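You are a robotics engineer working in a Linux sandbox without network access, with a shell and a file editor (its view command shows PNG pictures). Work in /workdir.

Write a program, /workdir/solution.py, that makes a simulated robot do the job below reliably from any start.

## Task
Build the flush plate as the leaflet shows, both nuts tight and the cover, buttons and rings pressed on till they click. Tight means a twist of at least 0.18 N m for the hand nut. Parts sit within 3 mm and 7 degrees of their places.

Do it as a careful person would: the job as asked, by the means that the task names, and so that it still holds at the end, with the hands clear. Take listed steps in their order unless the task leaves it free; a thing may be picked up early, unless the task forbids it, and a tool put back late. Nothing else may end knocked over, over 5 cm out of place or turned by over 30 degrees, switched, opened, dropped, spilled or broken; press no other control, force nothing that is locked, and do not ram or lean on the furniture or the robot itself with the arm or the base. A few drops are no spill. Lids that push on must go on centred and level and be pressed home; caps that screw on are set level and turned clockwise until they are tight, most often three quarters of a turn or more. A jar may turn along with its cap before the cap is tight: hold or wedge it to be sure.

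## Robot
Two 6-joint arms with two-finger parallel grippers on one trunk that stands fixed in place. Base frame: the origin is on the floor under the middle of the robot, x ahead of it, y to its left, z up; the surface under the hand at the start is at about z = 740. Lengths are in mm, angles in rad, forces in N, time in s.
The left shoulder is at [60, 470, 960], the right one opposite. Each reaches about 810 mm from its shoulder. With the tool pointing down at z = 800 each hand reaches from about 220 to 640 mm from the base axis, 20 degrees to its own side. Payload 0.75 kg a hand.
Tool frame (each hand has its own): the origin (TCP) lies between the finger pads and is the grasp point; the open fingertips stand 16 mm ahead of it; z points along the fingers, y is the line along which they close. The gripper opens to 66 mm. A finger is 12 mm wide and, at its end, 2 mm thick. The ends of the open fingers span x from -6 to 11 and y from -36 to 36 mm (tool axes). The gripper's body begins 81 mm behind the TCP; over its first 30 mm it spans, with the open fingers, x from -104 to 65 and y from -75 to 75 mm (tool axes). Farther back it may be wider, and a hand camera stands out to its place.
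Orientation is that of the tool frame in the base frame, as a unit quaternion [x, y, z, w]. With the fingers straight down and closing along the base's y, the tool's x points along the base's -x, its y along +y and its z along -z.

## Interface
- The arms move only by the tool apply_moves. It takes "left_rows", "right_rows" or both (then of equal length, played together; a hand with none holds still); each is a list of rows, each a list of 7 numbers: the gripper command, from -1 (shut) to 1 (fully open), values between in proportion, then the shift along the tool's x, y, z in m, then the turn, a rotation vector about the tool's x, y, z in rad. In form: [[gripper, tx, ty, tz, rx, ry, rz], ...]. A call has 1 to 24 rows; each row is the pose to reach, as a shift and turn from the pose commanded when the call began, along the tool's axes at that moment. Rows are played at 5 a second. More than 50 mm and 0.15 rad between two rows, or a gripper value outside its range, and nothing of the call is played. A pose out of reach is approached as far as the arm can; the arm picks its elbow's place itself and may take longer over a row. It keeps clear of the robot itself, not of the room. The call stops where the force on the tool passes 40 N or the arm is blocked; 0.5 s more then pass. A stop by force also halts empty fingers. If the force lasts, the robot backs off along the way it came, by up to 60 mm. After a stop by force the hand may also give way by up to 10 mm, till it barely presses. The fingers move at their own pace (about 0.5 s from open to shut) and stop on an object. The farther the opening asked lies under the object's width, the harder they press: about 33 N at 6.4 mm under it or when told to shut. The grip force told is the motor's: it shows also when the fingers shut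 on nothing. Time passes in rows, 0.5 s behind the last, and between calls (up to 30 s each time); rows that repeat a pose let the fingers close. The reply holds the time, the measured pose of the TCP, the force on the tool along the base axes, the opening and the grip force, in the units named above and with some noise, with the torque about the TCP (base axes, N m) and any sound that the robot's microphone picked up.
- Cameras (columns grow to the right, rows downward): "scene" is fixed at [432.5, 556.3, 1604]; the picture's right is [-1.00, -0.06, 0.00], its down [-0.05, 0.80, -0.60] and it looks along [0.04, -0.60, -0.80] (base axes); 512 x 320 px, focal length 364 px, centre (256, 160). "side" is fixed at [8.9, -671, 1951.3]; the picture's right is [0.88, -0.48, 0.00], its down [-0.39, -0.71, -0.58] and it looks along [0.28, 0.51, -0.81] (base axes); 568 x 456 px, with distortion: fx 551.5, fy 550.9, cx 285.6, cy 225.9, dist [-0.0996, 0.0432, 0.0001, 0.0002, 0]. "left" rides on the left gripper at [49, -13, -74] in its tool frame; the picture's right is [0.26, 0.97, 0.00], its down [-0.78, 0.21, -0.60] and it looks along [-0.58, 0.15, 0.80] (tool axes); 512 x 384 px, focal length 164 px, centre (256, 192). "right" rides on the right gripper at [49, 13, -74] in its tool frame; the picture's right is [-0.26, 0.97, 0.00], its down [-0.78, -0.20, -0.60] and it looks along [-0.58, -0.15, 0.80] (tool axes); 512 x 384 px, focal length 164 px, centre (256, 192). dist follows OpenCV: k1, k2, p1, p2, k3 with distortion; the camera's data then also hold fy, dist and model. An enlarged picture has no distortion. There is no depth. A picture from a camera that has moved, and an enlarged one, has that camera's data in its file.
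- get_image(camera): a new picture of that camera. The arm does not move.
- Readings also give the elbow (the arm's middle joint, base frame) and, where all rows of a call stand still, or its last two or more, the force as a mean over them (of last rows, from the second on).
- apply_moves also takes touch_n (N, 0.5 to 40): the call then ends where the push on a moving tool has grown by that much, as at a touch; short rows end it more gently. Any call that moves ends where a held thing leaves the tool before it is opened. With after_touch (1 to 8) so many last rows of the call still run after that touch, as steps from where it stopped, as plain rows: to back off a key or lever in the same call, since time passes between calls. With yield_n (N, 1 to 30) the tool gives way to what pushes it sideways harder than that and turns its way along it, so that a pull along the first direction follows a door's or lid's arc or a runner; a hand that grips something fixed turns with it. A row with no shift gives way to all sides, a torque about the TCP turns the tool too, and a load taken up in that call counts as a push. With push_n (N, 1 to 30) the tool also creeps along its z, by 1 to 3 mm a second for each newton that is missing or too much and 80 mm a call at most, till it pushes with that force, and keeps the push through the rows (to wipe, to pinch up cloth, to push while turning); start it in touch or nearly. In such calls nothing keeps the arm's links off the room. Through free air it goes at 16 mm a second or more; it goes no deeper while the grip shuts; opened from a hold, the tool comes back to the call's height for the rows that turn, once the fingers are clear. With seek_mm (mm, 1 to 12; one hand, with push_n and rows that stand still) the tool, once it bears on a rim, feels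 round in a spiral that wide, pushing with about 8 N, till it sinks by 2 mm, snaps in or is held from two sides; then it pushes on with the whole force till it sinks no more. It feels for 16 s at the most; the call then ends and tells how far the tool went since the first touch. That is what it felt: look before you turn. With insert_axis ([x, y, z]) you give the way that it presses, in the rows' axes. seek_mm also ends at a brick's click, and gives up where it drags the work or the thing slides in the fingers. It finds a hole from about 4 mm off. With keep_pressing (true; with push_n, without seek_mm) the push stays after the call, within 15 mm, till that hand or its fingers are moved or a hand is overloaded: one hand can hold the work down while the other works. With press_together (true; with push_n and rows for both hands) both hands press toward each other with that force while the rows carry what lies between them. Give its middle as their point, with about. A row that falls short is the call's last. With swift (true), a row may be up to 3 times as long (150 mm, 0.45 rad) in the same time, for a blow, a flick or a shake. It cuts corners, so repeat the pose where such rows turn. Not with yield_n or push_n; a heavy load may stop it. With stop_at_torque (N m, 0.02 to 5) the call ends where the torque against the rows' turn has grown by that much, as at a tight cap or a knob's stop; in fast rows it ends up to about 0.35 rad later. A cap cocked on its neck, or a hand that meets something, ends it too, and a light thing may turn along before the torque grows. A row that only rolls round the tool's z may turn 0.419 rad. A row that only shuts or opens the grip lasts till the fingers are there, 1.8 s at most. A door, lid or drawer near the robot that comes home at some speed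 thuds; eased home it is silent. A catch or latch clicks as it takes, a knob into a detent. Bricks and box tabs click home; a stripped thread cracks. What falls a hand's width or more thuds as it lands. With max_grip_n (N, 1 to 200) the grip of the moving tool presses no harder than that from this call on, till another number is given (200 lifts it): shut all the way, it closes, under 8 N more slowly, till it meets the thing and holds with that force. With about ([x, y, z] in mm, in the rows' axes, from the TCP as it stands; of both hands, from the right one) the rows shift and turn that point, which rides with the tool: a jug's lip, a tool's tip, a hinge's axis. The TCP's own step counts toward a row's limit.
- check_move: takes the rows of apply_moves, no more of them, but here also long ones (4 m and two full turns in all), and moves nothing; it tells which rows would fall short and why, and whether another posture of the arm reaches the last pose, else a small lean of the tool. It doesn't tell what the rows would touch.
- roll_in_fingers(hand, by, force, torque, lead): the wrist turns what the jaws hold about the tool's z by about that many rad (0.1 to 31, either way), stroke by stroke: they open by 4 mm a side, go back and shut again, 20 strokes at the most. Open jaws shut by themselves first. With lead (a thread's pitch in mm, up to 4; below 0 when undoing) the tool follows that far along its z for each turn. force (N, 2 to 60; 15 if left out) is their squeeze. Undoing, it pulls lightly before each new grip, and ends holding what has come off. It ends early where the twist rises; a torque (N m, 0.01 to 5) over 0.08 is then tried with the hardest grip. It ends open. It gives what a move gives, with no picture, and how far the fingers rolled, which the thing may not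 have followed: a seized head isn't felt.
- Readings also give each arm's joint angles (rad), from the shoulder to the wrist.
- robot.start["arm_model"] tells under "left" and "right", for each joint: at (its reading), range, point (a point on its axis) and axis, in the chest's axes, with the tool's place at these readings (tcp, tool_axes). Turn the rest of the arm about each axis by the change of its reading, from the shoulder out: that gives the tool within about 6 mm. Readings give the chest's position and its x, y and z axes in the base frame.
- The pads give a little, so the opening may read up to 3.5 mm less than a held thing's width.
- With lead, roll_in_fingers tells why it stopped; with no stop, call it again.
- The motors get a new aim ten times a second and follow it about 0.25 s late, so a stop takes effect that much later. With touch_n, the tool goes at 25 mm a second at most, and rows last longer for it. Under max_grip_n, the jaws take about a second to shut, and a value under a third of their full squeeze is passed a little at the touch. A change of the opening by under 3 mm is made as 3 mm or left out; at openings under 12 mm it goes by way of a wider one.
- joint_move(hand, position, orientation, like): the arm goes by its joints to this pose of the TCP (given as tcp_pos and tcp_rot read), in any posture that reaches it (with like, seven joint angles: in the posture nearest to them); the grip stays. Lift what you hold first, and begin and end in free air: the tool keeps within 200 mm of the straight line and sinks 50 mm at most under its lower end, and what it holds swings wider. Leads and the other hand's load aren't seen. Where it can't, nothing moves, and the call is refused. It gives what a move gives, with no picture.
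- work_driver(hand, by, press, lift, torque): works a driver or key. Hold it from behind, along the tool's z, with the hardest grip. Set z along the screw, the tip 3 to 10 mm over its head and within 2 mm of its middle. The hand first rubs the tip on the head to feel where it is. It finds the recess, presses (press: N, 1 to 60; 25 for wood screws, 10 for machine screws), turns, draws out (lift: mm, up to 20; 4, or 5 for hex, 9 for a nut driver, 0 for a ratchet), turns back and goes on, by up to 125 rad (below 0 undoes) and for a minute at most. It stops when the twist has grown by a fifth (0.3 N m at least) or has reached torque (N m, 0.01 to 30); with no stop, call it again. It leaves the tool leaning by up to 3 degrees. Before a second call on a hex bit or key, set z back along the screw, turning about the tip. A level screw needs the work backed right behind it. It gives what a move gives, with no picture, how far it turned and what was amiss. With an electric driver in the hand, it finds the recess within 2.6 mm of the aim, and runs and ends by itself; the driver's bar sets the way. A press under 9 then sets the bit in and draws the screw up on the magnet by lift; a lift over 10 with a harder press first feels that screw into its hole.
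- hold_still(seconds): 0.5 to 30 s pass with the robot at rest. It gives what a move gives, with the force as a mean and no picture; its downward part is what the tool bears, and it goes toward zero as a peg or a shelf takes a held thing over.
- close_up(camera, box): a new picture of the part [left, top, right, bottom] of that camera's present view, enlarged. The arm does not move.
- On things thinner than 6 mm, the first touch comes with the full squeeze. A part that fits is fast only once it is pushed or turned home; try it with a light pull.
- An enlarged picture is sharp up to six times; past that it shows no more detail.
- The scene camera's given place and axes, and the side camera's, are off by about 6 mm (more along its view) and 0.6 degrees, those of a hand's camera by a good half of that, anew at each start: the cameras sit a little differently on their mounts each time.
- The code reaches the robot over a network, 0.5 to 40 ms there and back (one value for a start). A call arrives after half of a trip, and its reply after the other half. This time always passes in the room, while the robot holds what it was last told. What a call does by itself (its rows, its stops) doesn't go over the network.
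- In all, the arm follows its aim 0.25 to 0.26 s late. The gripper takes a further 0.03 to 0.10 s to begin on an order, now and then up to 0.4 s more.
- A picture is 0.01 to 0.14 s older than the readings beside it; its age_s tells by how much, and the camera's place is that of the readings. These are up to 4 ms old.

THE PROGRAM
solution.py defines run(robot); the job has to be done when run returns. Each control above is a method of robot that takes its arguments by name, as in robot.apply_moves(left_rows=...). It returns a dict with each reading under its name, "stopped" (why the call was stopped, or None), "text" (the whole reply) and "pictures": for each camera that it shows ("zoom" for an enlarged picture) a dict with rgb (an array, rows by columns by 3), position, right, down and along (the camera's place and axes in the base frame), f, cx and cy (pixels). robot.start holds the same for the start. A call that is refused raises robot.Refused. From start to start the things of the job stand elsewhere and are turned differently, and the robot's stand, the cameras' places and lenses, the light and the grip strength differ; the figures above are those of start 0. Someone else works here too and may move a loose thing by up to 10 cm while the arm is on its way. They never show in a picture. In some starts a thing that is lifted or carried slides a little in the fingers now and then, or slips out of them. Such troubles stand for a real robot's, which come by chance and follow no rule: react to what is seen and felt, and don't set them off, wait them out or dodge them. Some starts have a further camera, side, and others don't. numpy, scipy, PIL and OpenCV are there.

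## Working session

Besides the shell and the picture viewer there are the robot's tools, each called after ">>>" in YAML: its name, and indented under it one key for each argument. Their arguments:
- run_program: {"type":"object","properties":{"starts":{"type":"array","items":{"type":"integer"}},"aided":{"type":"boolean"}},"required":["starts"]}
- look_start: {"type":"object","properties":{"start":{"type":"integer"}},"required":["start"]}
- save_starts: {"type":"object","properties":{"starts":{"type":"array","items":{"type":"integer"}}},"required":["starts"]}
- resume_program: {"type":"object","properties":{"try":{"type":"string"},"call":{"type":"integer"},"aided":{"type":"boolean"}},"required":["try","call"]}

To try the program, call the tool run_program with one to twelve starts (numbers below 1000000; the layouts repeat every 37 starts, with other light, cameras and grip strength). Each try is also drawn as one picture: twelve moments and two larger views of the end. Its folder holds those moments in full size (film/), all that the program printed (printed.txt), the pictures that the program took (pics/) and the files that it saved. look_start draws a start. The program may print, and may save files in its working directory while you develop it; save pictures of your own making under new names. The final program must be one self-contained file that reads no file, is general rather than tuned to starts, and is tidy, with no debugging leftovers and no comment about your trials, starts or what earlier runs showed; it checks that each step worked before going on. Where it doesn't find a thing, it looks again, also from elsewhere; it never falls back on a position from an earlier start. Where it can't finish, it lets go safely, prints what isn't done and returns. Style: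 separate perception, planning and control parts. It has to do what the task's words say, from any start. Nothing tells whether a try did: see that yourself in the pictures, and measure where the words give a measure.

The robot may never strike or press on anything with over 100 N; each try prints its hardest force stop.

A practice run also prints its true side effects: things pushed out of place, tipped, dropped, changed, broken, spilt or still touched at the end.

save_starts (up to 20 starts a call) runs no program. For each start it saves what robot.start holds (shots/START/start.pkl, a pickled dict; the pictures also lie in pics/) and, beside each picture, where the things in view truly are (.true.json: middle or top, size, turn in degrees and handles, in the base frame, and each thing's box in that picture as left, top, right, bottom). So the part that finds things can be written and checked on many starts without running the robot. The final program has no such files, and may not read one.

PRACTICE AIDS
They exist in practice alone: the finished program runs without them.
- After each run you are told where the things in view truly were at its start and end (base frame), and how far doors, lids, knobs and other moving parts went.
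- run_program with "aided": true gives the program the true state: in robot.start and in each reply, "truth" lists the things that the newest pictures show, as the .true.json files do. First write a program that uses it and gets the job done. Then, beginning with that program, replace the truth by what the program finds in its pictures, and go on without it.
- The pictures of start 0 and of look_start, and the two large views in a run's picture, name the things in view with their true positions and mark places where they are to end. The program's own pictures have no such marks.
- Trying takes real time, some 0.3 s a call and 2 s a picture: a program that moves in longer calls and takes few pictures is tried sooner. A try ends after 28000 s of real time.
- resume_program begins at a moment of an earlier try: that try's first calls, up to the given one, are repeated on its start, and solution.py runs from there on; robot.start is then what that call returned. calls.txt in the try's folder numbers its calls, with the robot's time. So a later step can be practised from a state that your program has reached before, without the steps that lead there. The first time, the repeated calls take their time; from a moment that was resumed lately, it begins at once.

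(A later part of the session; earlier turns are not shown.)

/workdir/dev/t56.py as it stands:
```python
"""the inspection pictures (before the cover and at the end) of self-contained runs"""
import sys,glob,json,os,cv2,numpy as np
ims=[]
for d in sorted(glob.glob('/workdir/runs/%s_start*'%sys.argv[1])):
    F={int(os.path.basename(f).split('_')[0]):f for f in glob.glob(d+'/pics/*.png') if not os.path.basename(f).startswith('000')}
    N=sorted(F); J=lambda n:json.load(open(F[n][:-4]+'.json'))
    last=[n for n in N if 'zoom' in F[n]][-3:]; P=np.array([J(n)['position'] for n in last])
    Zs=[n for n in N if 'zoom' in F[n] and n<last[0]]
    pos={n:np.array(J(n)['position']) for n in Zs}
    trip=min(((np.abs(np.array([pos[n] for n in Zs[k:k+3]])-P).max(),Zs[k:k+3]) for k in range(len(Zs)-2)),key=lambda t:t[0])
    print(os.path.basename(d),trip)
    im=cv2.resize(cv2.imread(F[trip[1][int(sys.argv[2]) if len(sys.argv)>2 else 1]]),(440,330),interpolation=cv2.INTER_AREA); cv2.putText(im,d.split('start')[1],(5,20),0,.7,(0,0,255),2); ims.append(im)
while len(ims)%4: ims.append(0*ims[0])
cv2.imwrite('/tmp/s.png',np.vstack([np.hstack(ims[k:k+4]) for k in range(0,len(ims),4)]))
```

View /tmp/s.png

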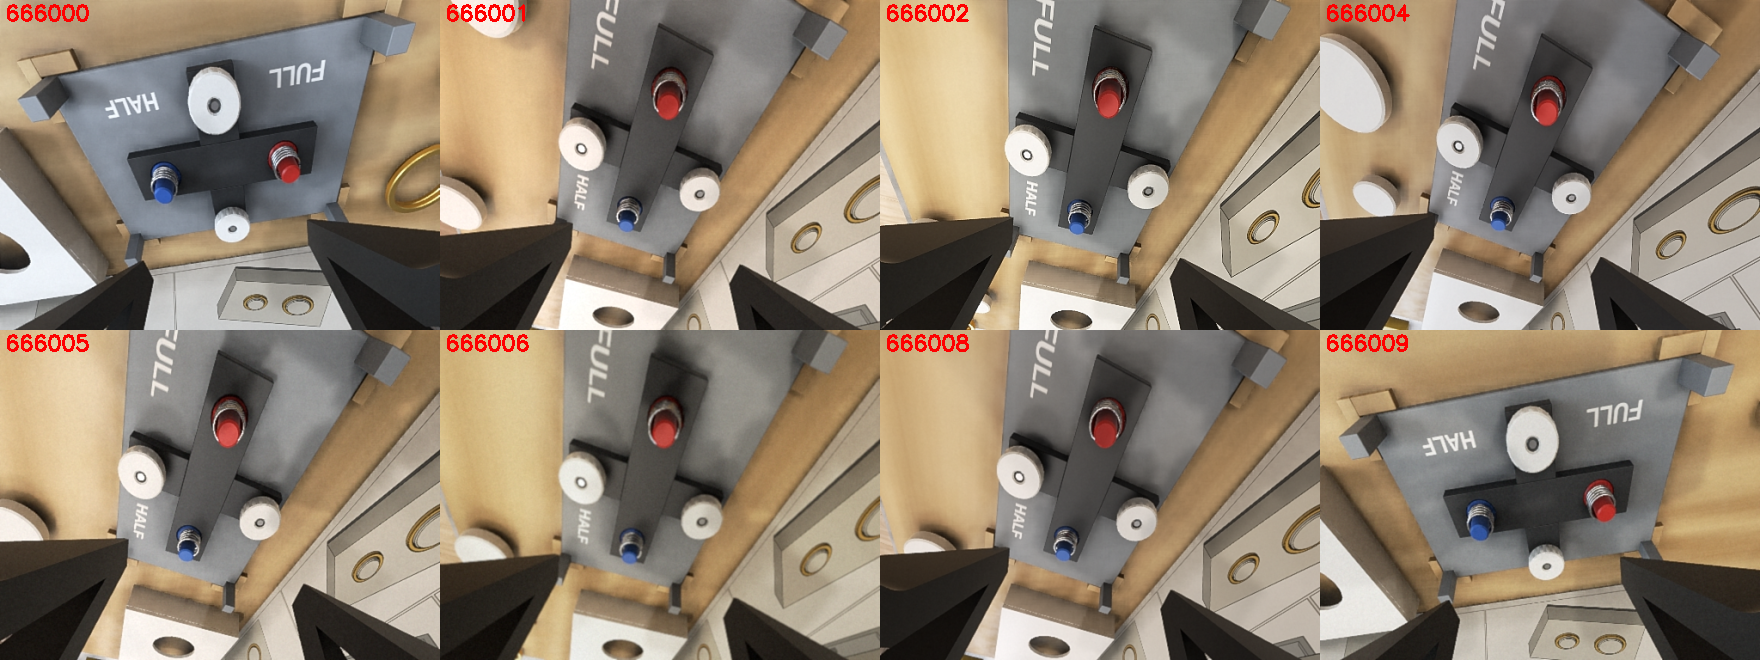

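>>> run_program:
  starts: [777010,777013,777014,777015,777016,777017,777018,777020]

```text
start 777010: the program ran to its end; ended at 1001 s after 754 calls; force stops 0; side effects: none; picture: runs/081_start777010/film.png
truly, at the start (base frame, mm): cross brace middle [607.0, 255.0, 764.0], turned -90.0 degrees; red push rod middle [384.0, 130.0, 766.0], turned 140.0 degrees; return spring middle [444.0, 142.0, 756.0], turned -75.0 degrees; blue push rod middle [356.0, 211.0, 766.0], turned -173.0 degrees; return spring middle [521.0, 315.0, 756.0], turned -78.0 degrees; hand nut middle [337.0, 166.0, 757.0], turned 95.0 degrees; large flush button middle [344.0, -113.0, 761.0], turned -22.0 degrees; hand nut middle [322.0, 91.0, 757.0], turned -36.0 degrees; small flush button middle [337.0, -187.0, 761.0], turned -50.0 degrees; cover plate middle [496.0, -219.0, 767.0], turned -90.0 degrees; large trim ring middle [517.0, 180.0, 754.0], turned -90.0 degrees; small trim ring middle [348.0, -11.0, 754.0], turned -115.0 degrees; flush plate leaflet middle [634.0, -55.0, 897.0], turned -90.0 degrees; back plate middle [472.0, 15.0, 769.0], turned -90.0 degrees; flush plate board middle [502.0, 5.0, 749.0], turned -90.0 degrees; guest soap middle [385.0, -380.0, 751.0], turned -90.0 degrees
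truly, at the end (base frame, mm): cross brace middle [472.0, 17.0, 762.0], turned -90.0 degrees; red push rod middle [472.0, 59.0, 774.0], turned 138.0 degrees; return spring middle [471.0, -26.0, 774.0], turned -77.0 degrees; blue push rod middle [471.0, -25.0, 774.0], turned 150.0 degrees; return spring middle [472.0, 58.0, 774.0], turned -114.0 degrees; hand nut middle [429.0, 17.0, 775.0], turned 55.0 degrees; large flush button middle [472.0, 59.0, 793.0], turned -6.0 degrees; hand nut middle [513.0, 17.0, 775.0], turned -79.0 degrees; small flush button middle [471.0, -25.0, 793.0], turned -50.0 degrees; cover plate middle [471.0, 17.0, 777.0], turned -90.0 degrees; large trim ring middle [471.0, 59.0, 796.0], turned -75.0 degrees; small trim ring middle [471.0, -25.0, 796.0], turned -130.0 degrees; guest soap middle [385.0, -380.0, 751.0], turned -90.0 degrees; green guest tray left front ear middle [372.0, -508.0, 741.0], turned to -0.0 degrees (shut 90.0, open 0.0); lip balm tin middle [468.0, -380.0, 750.0], turned -90.0 degrees; green guest tray left inner wall middle [448.0, -462.0, 741.0], turned to -0.0 degrees (shut 90.0, open 0.0)
truly, parts that move: green guest tray left inner wall turns from 90 (shut) to 0 (open) degrees: -0 at the start, -0 to -0 on the way, -0 at the end; green guest tray left front ear turns from 90 (shut) to 0 (open) degrees: -0 at the start, -0 to -0 on the way, -0 at the end; green guest tray left wall top turns from 90 (shut) to 0 (open) degrees: -0 at the start, -0 to -0 on the way, -0 at the end
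The flush plate is built.

start 777013: the program ran to its end; ended at 1237 s after 941 calls; force stops 0; side effects: none; picture: runs/081_start777013/film.png
truly, at the start (base frame, mm): cross brace middle [657.0, 305.0, 764.0], turned -90.0 degrees; red push rod middle [437.0, 227.0, 766.0], turned 139.0 degrees; return spring middle [421.0, 292.0, 756.0], turned 123.0 degrees; blue push rod middle [377.0, 224.0, 766.0], turned -29.0 degrees; return spring middle [424.0, 374.0, 756.0], turned -41.0 degrees; hand nut middle [534.0, 377.0, 757.0], turned 40.0 degrees; large flush button middle [391.0, -36.0, 761.0], turned -72.0 degrees; hand nut middle [420.0, 152.0, 757.0], turned -135.0 degrees; small flush button middle [401.0, 80.0, 761.0], turned -161.0 degrees; cover plate middle [546.0, -169.0, 767.0], turned -90.0 degrees; large trim ring middle [567.0, 230.0, 754.0], turned -90.0 degrees; small trim ring middle [402.0, -216.0, 754.0], turned -139.0 degrees; back plate middle [522.0, 65.0, 769.0], turned -90.0 degrees; guest soap middle [435.0, -330.0, 751.0], turned -90.0 degrees; flush plate board middle [552.0, 55.0, 749.0], turned -90.0 degrees; flush plate leaflet middle [684.0, -5.0, 897.0], turned -90.0 degrees
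truly, at the end (base frame, mm): cross brace middle [521.0, 67.0, 762.0], turned -90.0 degrees; red push rod middle [521.0, 109.0, 774.0], turned 120.0 degrees; return spring middle [521.0, 108.0, 774.0], turned 117.0 degrees; blue push rod middle [520.0, 25.0, 774.0], turned -43.0 degrees; return spring middle [520.0, 25.0, 774.0], turned -86.0 degrees; hand nut middle [479.0, 67.0, 775.0], turned -18.0 degrees; large flush button middle [521.0, 109.0, 793.0], turned -56.0 degrees; hand nut middle [563.0, 67.0, 775.0], turned -160.0 degrees; small flush button middle [520.0, 25.0, 793.0], turned -161.0 degrees; cover plate middle [521.0, 67.0, 777.0], turned -90.0 degrees; large trim ring middle [521.0, 109.0, 796.0], turned -90.0 degrees; small trim ring middle [520.0, 25.0, 796.0], turned -62.0 degrees; guest soap middle [435.0, -330.0, 751.0], turned -90.0 degrees; green guest tray left front ear middle [422.0, -458.0, 741.0], turned to -0.0 degrees (shut 90.0, open 0.0); green guest tray left inner wall middle [498.0, -412.0, 741.0], turned to -0.0 degrees (shut 90.0, open 0.0); green guest tray left wall top middle [498.0, -435.0, 741.0], turned to -0.0 degrees (shut 90.0, open 0.0)
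truly, parts that move: green guest tray left inner wall turns from 90 (shut) to 0 (open) degrees: -0 at the start, -0 to -0 on the way, -0 at the end; green guest tray left front ear turns from 90 (shut) to 0 (open) degrees: -0 at the start, -0 to -0 on the way, -0 at the end; green guest tray left wall top turns from 90 (shut) to 0 (open) degrees: -0 at the start, -0 to -0 on the way, -0 at the end; green guest tray front wall turns from 90 (shut) to 0 (open) degrees: -0 at the start, -0 to -0 on the way, -0 at the end
Trying again: the spring on the blue rod does not go in.
Trying again: the small trim ring slipped out of the fingers.
The flush plate is built.

start 777014: the program ran to its end; ended at 1092 s after 813 calls; force stops 0; side effects: none; picture: runs/081_start777014/film.png
truly, at the start (base frame, mm): cross brace middle [707.0, 255.0, 764.0], turned -90.0 degrees; red push rod middle [579.0, 153.0, 766.0], turned 31.0 degrees; return spring middle [511.0, 324.0, 756.0], turned -113.0 degrees; blue push rod middle [570.0, 332.0, 766.0], turned 108.0 degrees; return spring middle [418.0, 236.0, 756.0], turned -98.0 degrees; hand nut middle [483.0, 217.0, 757.0], turned 3.0 degrees; large flush button middle [455.0, -71.0, 761.0], turned 33.0 degrees; hand nut middle [470.0, 17.0, 757.0], turned 132.0 degrees; small flush button middle [458.0, -181.0, 761.0], turned 75.0 degrees; cover plate middle [596.0, -219.0, 767.0], turned -90.0 degrees; large trim ring middle [598.0, 248.0, 754.0], turned -169.0 degrees; small trim ring middle [443.0, -302.0, 754.0], turned -59.0 degrees; back plate middle [572.0, 15.0, 769.0], turned -90.0 degrees; flush plate board middle [602.0, 5.0, 749.0], turned -90.0 degrees; guest soap middle [485.0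, -380.0, 751.0], turned -90.0 degrees; flush plate leaflet middle [734.0, -55.0, 897.0], turned -90.0 degrees
truly, at the end (base frame, mm): cross brace middle [571.0, 13.0, 762.0], turned -90.0 degrees; red push rod middle [571.0, 56.0, 774.0], turned 17.0 degrees; return spring middle [571.0, 55.0, 774.0], turned -155.0 degrees; blue push rod middle [571.0, -29.0, 774.0], turned 4.0 degrees; return spring middle [571.0, -29.0, 774.0], turned 161.0 degrees; hand nut middle [529.0, 13.0, 775.0], turned -44.0 degrees; large flush button middle [571.0, 56.0, 793.0], turned 53.0 degrees; hand nut middle [613.0, 13.0, 775.0], turned 85.0 degrees; small flush button middle [571.0, -29.0, 793.0], turned 79.0 degrees; cover plate middle [571.0, 13.0, 777.0], turned -90.0 degrees; large trim ring middle [571.0, 55.0, 796.0], turned 175.0 degrees; small trim ring middle [571.0, -29.0, 796.0], turned 45.0 degrees; guest soap middle [485.0, -380.0, 751.0], turned -90.0 degrees; green guest tray left front ear middle [472.0, -508.0, 741.0], turned to -0.0 degrees (shut 90.0, open 0.0); green guest tray left inner wall middle [548.0, -462.0, 741.0], turned to -0.0 degrees (shut 90.0, open 0.0); lip balm tin middle [568.0, -380.0, 750.0], turned -90.0 degrees
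truly, parts that move: green guest tray left inner wall turns from 90 (shut) to 0 (open) degrees: -0 at the start, -0 to -0 on the way, -0 at the end; green guest tray left front ear turns from 90 (shut) to 0 (open) degrees: -0 at the start, -0 to -0 on the way, -0 at the end
The flush plate is built.

start 777015: the program ran to its end; ended at 1171 s after 867 calls; force stops 0; side effects: none; picture: runs/081_start777015/film.png
truly, at the start (base frame, mm): cross brace middle [607.0, 255.0, 764.0], turned -90.0 degrees; red push rod middle [314.0, -101.0, 766.0], turned 90.0 degrees; return spring middle [514.0, 289.0, 756.0], turned 113.0 degrees; blue push rod middle [490.0, 323.0, 766.0], turned -109.0 degrees; return spring middle [462.0, 200.0, 756.0], turned -165.0 degrees; hand nut middle [363.0, 201.0, 757.0], turned 115.0 degrees; large flush button middle [358.0, 54.0, 761.0], turned -163.0 degrees; hand nut middle [364.0, 284.0, 758.0], turned 153.0 degrees; small flush button middle [323.0, -199.0, 761.0], turned 138.0 degrees; cover plate middle [496.0, -219.0, 767.0], turned -90.0 degrees; large trim ring middle [517.0, 180.0, 754.0], turned -90.0 degrees; small trim ring middle [374.0, -123.0, 754.0], turned -162.0 degrees; back plate middle [472.0, 15.0, 769.0], turned -90.0 degrees; flush plate board middle [502.0, 5.0, 749.0], turned -90.0 degrees; flush plate leaflet middle [634.0, -55.0, 897.0], turned -90.0 degrees; guest soap middle [385.0, -380.0, 751.0], turned -90.0 degrees
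truly, at the end (base frame, mm): cross brace middle [474.0, 16.0, 762.0], turned -90.0 degrees; red push rod middle [473.0, 57.0, 774.0], turned 107.0 degrees; return spring middle [474.0, -27.0, 774.0], turned 86.0 degrees; blue push rod middle [473.0, -27.0, 774.0], turned -121.0 degrees; return spring middle [473.0, 58.0, 774.0], turned 175.0 degrees; hand nut middle [515.0, 15.0, 775.0], turned 80.0 degrees; large flush button middle [473.0, 57.0, 793.0], turned -146.0 degrees; hand nut middle [431.0, 15.0, 775.0], turned 97.0 degrees; small flush button middle [473.0, -27.0, 793.0], turned 139.0 degrees; cover plate middle [473.0, 15.0, 777.0], turned -90.0 degrees; large trim ring middle [473.0, 57.0, 796.0], turned -90.0 degrees; small trim ring middle [473.0, -27.0, 796.0], turned -160.0 degrees; guest soap middle [385.0, -380.0, 751.0], turned -90.0 degrees; green guest tray left front ear middle [372.0, -508.0, 741.0], turned to -0.0 degrees (shut 90.0, open 0.0); lip balm tin middle [468.0, -380.0, 750.0], turned -90.0 degrees; green guest tray left inner wall middle [448.0, -462.0, 741.0], turned to -0.0 degrees (shut 90.0, open 0.0)
truly, parts that move: green guest tray left inner wall turns from 90 (shut) to 0 (open) degrees: -0 at the start, -0 to -0 on the way, -0 at the end; green guest tray left front ear turns from 90 (shut) to 0 (open) degrees: -0 at the start, -0 to -0 on the way, -0 at the end; green guest tray left outer wall turns from 90 (shut) to 0 (open) degrees: 0 at the start, 0 to 0 on the way, 0 at the end
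The flush plate is built.

start 777016: the program ran to its end; ended at 1164 s after 910 calls; force stops 0; side effects: none; picture: runs/081_start777016/film.png
truly, at the start (base frame, mm): cross brace middle [657.0, 155.0, 764.0], turned -90.0 degrees; red push rod middle [552.0, 177.0, 766.0], turned -176.0 degrees; return spring middle [376.0, 216.0, 756.0], turned 54.0 degrees; blue push rod middle [567.0, 143.0, 766.0], turned 104.0 degrees; return spring middle [401.0, 116.0, 756.0], turned -156.0 degrees; hand nut middle [501.0, 225.0, 757.0], turned 36.0 degrees; large flush button middle [387.0, -187.0, 761.0], turned -120.0 degrees; hand nut middle [406.0, -96.0, 757.0], turned -102.0 degrees; small flush button middle [372.0, -317.0, 761.0], turned 39.0 degrees; cover plate middle [546.0, -319.0, 767.0], turned -90.0 degrees; large trim ring middle [501.0, 133.0, 754.0], turned -6.0 degrees; small trim ring middle [427.0, -405.0, 754.0], turned 46.0 degrees; flush plate leaflet middle [683.0, -155.0, 897.0], turned -90.0 degrees; guest soap middle [435.0, -480.0, 751.0], turned -90.0 degrees; lip balm tin middle [518.0, -480.0, 750.0], turned -90.0 degrees; back plate middle [522.0, -85.0, 769.0], turned -90.0 degrees
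truly, at the end (base frame, mm): cross brace middle [522.0, -85.0, 762.0], turned -91.0 degrees; red push rod middle [522.0, -43.0, 774.0], turned -173.0 degrees; return spring middle [521.0, -127.0, 774.0], turned 4.0 degrees; blue push rod middle [521.0, -127.0, 774.0], turned 55.0 degrees; return spring middle [522.0, -43.0, 774.0], turned -171.0 degrees; hand nut middle [480.0, -85.0, 775.0], turned 49.0 degrees; large flush button middle [522.0, -43.0, 793.0], turned -102.0 degrees; hand nut middle [564.0, -85.0, 775.0], turned -139.0 degrees; small flush button middle [521.0, -127.0, 793.0], turned 53.0 degrees; cover plate middle [522.0, -85.0, 777.0], turned -90.0 degrees; large trim ring middle [522.0, -43.0, 796.0], turned 8.0 degrees; small trim ring middle [522.0, -127.0, 796.0], turned 76.0 degrees; guest soap middle [435.0, -480.0, 751.0], turned -90.0 degrees; lip balm tin middle [518.0, -480.0, 750.0], turned -90.0 degrees; green guest tray left front ear middle [422.0, -608.0, 741.0], turned to -0.0 degrees (shut 90.0, open 0.0); green guest tray left inner wall middle [498.0, -562.0, 741.0], turned to -0.0 degrees (shut 90.0, open 0.0)
truly, parts that move: green guest tray left inner wall turns from 90 (shut) to 0 (open) degrees: -0 at the start, -0 to -0 on the way, -0 at the end; green guest tray left front ear turns from 90 (shut) to 0 (open) degrees: -0 at the start, -0 to -0 on the way, -0 at the end
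Trying again: the right arm did not get through: stopped in row 5 (right hand): the held thing left the tool; the commanded pose is now the measured one.
The flush plate is built.

start 777017: the program ran to its end; ended at 1068 s after 786 calls; force stops 0; side effects: none; picture: runs/081_start777017/film.png
truly, at the start (base frame, mm): cross brace middle [607.0, 205.0, 764.0], turned -90.0 degrees; red push rod middle [535.0, 77.0, 766.0], turned -92.0 degrees; return spring middle [328.0, -92.0, 756.0], turned 178.0 degrees; blue push rod middle [410.0, 279.0, 766.0], turned -17.0 degrees; return spring middle [466.0, 275.0, 756.0], turned 116.0 degrees; hand nut middle [332.0, 246.0, 757.0], turned 106.0 degrees; large flush button middle [332.0, -145.0, 761.0], turned -95.0 degrees; hand nut middle [484.0, 215.0, 757.0], turned 39.0 degrees; small flush button middle [372.0, -258.0, 761.0], turned -90.0 degrees; cover plate middle [496.0, -269.0, 767.0], turned -90.0 degrees; large trim ring middle [344.0, 10.0, 754.0], turned -60.0 degrees; small trim ring middle [332.0, -327.0, 754.0], turned 167.0 degrees; back plate middle [472.0, -35.0, 769.0], turned -90.0 degrees; flush plate leaflet middle [634.0, -105.0, 897.0], turned -90.0 degrees; flush plate board middle [502.0, -45.0, 749.0], turned -90.0 degrees; guest soap middle [385.0, -430.0, 751.0], turned -90.0 degrees
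truly, at the end (base frame, mm): cross brace middle [474.0, -32.0, 762.0], turned -90.0 degrees; red push rod middle [474.0, 10.0, 774.0], turned -74.0 degrees; return spring middle [473.0, 10.0, 774.0], turned -166.0 degrees; blue push rod middle [473.0, -75.0, 774.0], turned 25.0 degrees; return spring middle [472.0, -74.0, 774.0], turned 157.0 degrees; hand nut middle [431.0, -32.0, 775.0], turned 22.0 degrees; large flush button middle [474.0, 10.0, 793.0], turned -96.0 degrees; hand nut middle [515.0, -33.0, 775.0], turned 14.0 degrees; small flush button middle [473.0, -75.0, 793.0], turned -75.0 degrees; cover plate middle [473.0, -32.0, 777.0], turned -90.0 degrees; large trim ring middle [474.0, 10.0, 796.0], turned -45.0 degrees; small trim ring middle [473.0, -74.0, 796.0], turned -179.0 degrees; guest soap middle [385.0, -430.0, 751.0], turned -90.0 degrees; lip balm tin middle [468.0, -430.0, 750.0], turned -90.0 degrees; green guest tray left front ear middle [372.0, -558.0, 741.0], turned to -0.0 degrees (shut 90.0, open 0.0); green guest tray left inner wall middle [448.0, -512.0, 741.0], turned to -0.0 degrees (shut 90.0, open 0.0)
truly, parts that move: green guest tray left inner wall turns from 90 (shut) to 0 (open) degrees: -0 at the start, -0 to -0 on the way, -0 at the end; green guest tray left front ear turns from 90 (shut) to 0 (open) degrees: -0 at the start, -0 to -0 on the way, -0 at the end
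The flush plate is built.

start 777018: the program ran to its end; ended at 1061 s after 783 calls; force stops 0; side effects: none; picture: runs/081_start777018/film.png
truly, at the start (base frame, mm): cross brace middle [607.0, 255.0, 764.0], turned -90.0 degrees; red push rod middle [322.0, -7.0, 766.0], turned 175.0 degrees; return spring middle [335.0, 152.0, 756.0], turned 82.0 degrees; blue push rod middle [354.0, 93.0, 766.0], turned -29.0 degrees; return spring middle [456.0, 140.0, 756.0], turned -174.0 degrees; hand nut middle [365.0, -88.0, 757.0], turned -132.0 degrees; large flush button middle [368.0, 25.0, 761.0], turned 6.0 degrees; hand nut middle [416.0, 219.0, 757.0], turned -5.0 degrees; small flush button middle [346.0, -174.0, 761.0], turned 148.0 degrees; cover plate middle [496.0, -219.0, 767.0], turned -90.0 degrees; large trim ring middle [517.0, 180.0, 754.0], turned -90.0 degrees; small trim ring middle [357.0, -291.0, 754.0], turned 127.0 degrees; back plate middle [472.0, 15.0, 769.0], turned -90.0 degrees; flush plate leaflet middle [634.0, -55.0, 897.0], turned -90.0 degrees; flush plate board middle [502.0, 5.0, 749.0], turned -90.0 degrees; guest soap middle [385.0, -380.0, 751.0], turned -90.0 degrees
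truly, at the end (base frame, mm): cross brace middle [473.0, 15.0, 762.0], turned -90.0 degrees; red push rod middle [473.0, 57.0, 774.0], turned -165.0 degrees; return spring middle [473.0, -27.0, 774.0], turned 63.0 degrees; blue push rod middle [472.0, -27.0, 774.0], turned -45.0 degrees; return spring middle [473.0, 58.0, 774.0], turned -175.0 degrees; hand nut middle [514.0, 15.0, 775.0], turned -156.0 degrees; large flush button middle [473.0, 57.0, 793.0], turned -9.0 degrees; hand nut middle [430.0, 15.0, 775.0], turned -82.0 degrees; small flush button middle [472.0, -27.0, 793.0], turned 147.0 degrees; cover plate middle [472.0, 15.0, 777.0], turned -90.0 degrees; large trim ring middle [473.0, 57.0, 796.0], turned -90.0 degrees; small trim ring middle [472.0, -27.0, 796.0], turned 112.0 degrees; guest soap middle [385.0, -380.0, 751.0], turned -90.0 degrees; green guest tray left front ear middle [372.0, -508.0, 741.0], turned to -0.0 degrees (shut 90.0, open 0.0); lip balm tin middle [468.0, -380.0, 750.0], turned -90.0 degrees; green guest tray left inner wall middle [448.0, -462.0, 741.0], turned to -0.0 degrees (shut 90.0, open 0.0)
truly, parts that move: green guest tray left inner wall turns from 90 (shut) to 0 (open) degrees: -0 at the start, -0 to -0 on the way, -0 at the end; green guest tray left front ear turns from 90 (shut) to 0 (open) degrees: -0 at the start, -0 to -0 on the way, -0 at the end
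The flush plate is built.

start 777020: the program ran to its end; ended at 1200 s after 937 calls; force stops 0; side effects: none; picture: runs/081_start777020/film.png
truly, at the start (base frame, mm): cross brace middle [657.0, 155.0, 764.0], turned -90.0 degrees; red push rod middle [377.0, 34.0, 766.0], turned -62.0 degrees; return spring middle [533.0, 159.0, 756.0], turned 134.0 degrees; blue push rod middle [389.0, -4.0, 766.0], turned -26.0 degrees; return spring middle [512.0, 114.0, 756.0], turned 40.0 degrees; hand nut middle [375.0, -105.0, 757.0], turned -156.0 degrees; large flush button middle [373.0, -196.0, 761.0], turned 152.0 degrees; hand nut middle [486.0, 166.0, 757.0], turned -2.0 degrees; small flush button middle [371.0, -483.0, 752.0], turned -80.0 degrees; cover plate middle [546.0, -319.0, 767.0], turned -90.0 degrees; large trim ring middle [567.0, 80.0, 754.0], turned -90.0 degrees; small trim ring middle [383.0, -368.0, 754.0], turned 13.0 degrees; back plate middle [522.0, -85.0, 769.0], turned -90.0 degrees; flush plate board middle [552.0, -95.0, 749.0], turned -90.0 degrees; flush plate leaflet middle [683.0, -155.0, 897.0], turned -90.0 degrees; guest soap middle [435.0, -480.0, 751.0], turned -90.0 degrees
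truly, at the end (base frame, mm): cross brace middle [522.0, -84.0, 762.0], turned 90.0 degrees; return spring middle [522.0, -126.0, 774.0], turned 83.0 degrees; return spring middle [523.0, -41.0, 774.0], turned 56.0 degrees; hand nut middle [565.0, -84.0, 775.0], turned 163.0 degrees; large flush button middle [523.0, -41.0, 793.0], turned 149.0 degrees; hand nut middle [481.0, -83.0, 775.0], turned 10.0 degrees; small flush button middle [522.0, -126.0, 793.0], turned -35.0 degrees; cover plate middle [523.0, -83.0, 777.0], turned -90.0 degrees; large trim ring middle [523.0, -41.0, 796.0], turned -110.0 degrees; small trim ring middle [522.0, -125.0, 796.0], turned 43.0 degrees; guest soap middle [435.0, -480.0, 751.0], turned -90.0 degrees; lip balm tin middle [518.0, -480.0, 750.0], turned -90.0 degrees; green guest tray left front ear middle [422.0, -608.0, 741.0], turned to -0.0 degrees (shut 90.0, open 0.0); green guest tray left inner wall middle [498.0, -562.0, 741.0], turned to -0.0 degrees (shut 90.0, open 0.0); green guest tray left wall top middle [498.0, -585.0, 741.0], turned to -0.0 degrees (shut 90.0, open 0.0); hand lotion middle [605.0, -480.0, 776.0], turned -90.0 degrees
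truly, parts that move: green guest tray left inner wall turns from 90 (shut) to 0 (open) degrees: -0 at the start, -0 to -0 on the way, -0 at the end; green guest tray left front ear turns from 90 (shut) to 0 (open) degrees: -0 at the start, -0 to -0 on the way, -0 at the end; green guest tray left wall top turns from 90 (shut) to 0 (open) degrees: -0 at the start, -0 to -0 on the way, -0 at the end
Trying again: the far hand nut is not where it was expected.
Trying again: the large trim ring has turned in the fingers.
The flush plate is built.
```

```bash
cd /workdir; cd dev; python t56.py 081 0 >/dev/null; python -c "
import cv2; im=cv2.imread('/tmp/s.png'); cv2.imwrite('/tmp/s.png',cv2.resize(im,None,fx=.7,fy=.7,interpolation=cv2.INTER_AREA))"
```

```text
(no output)
```

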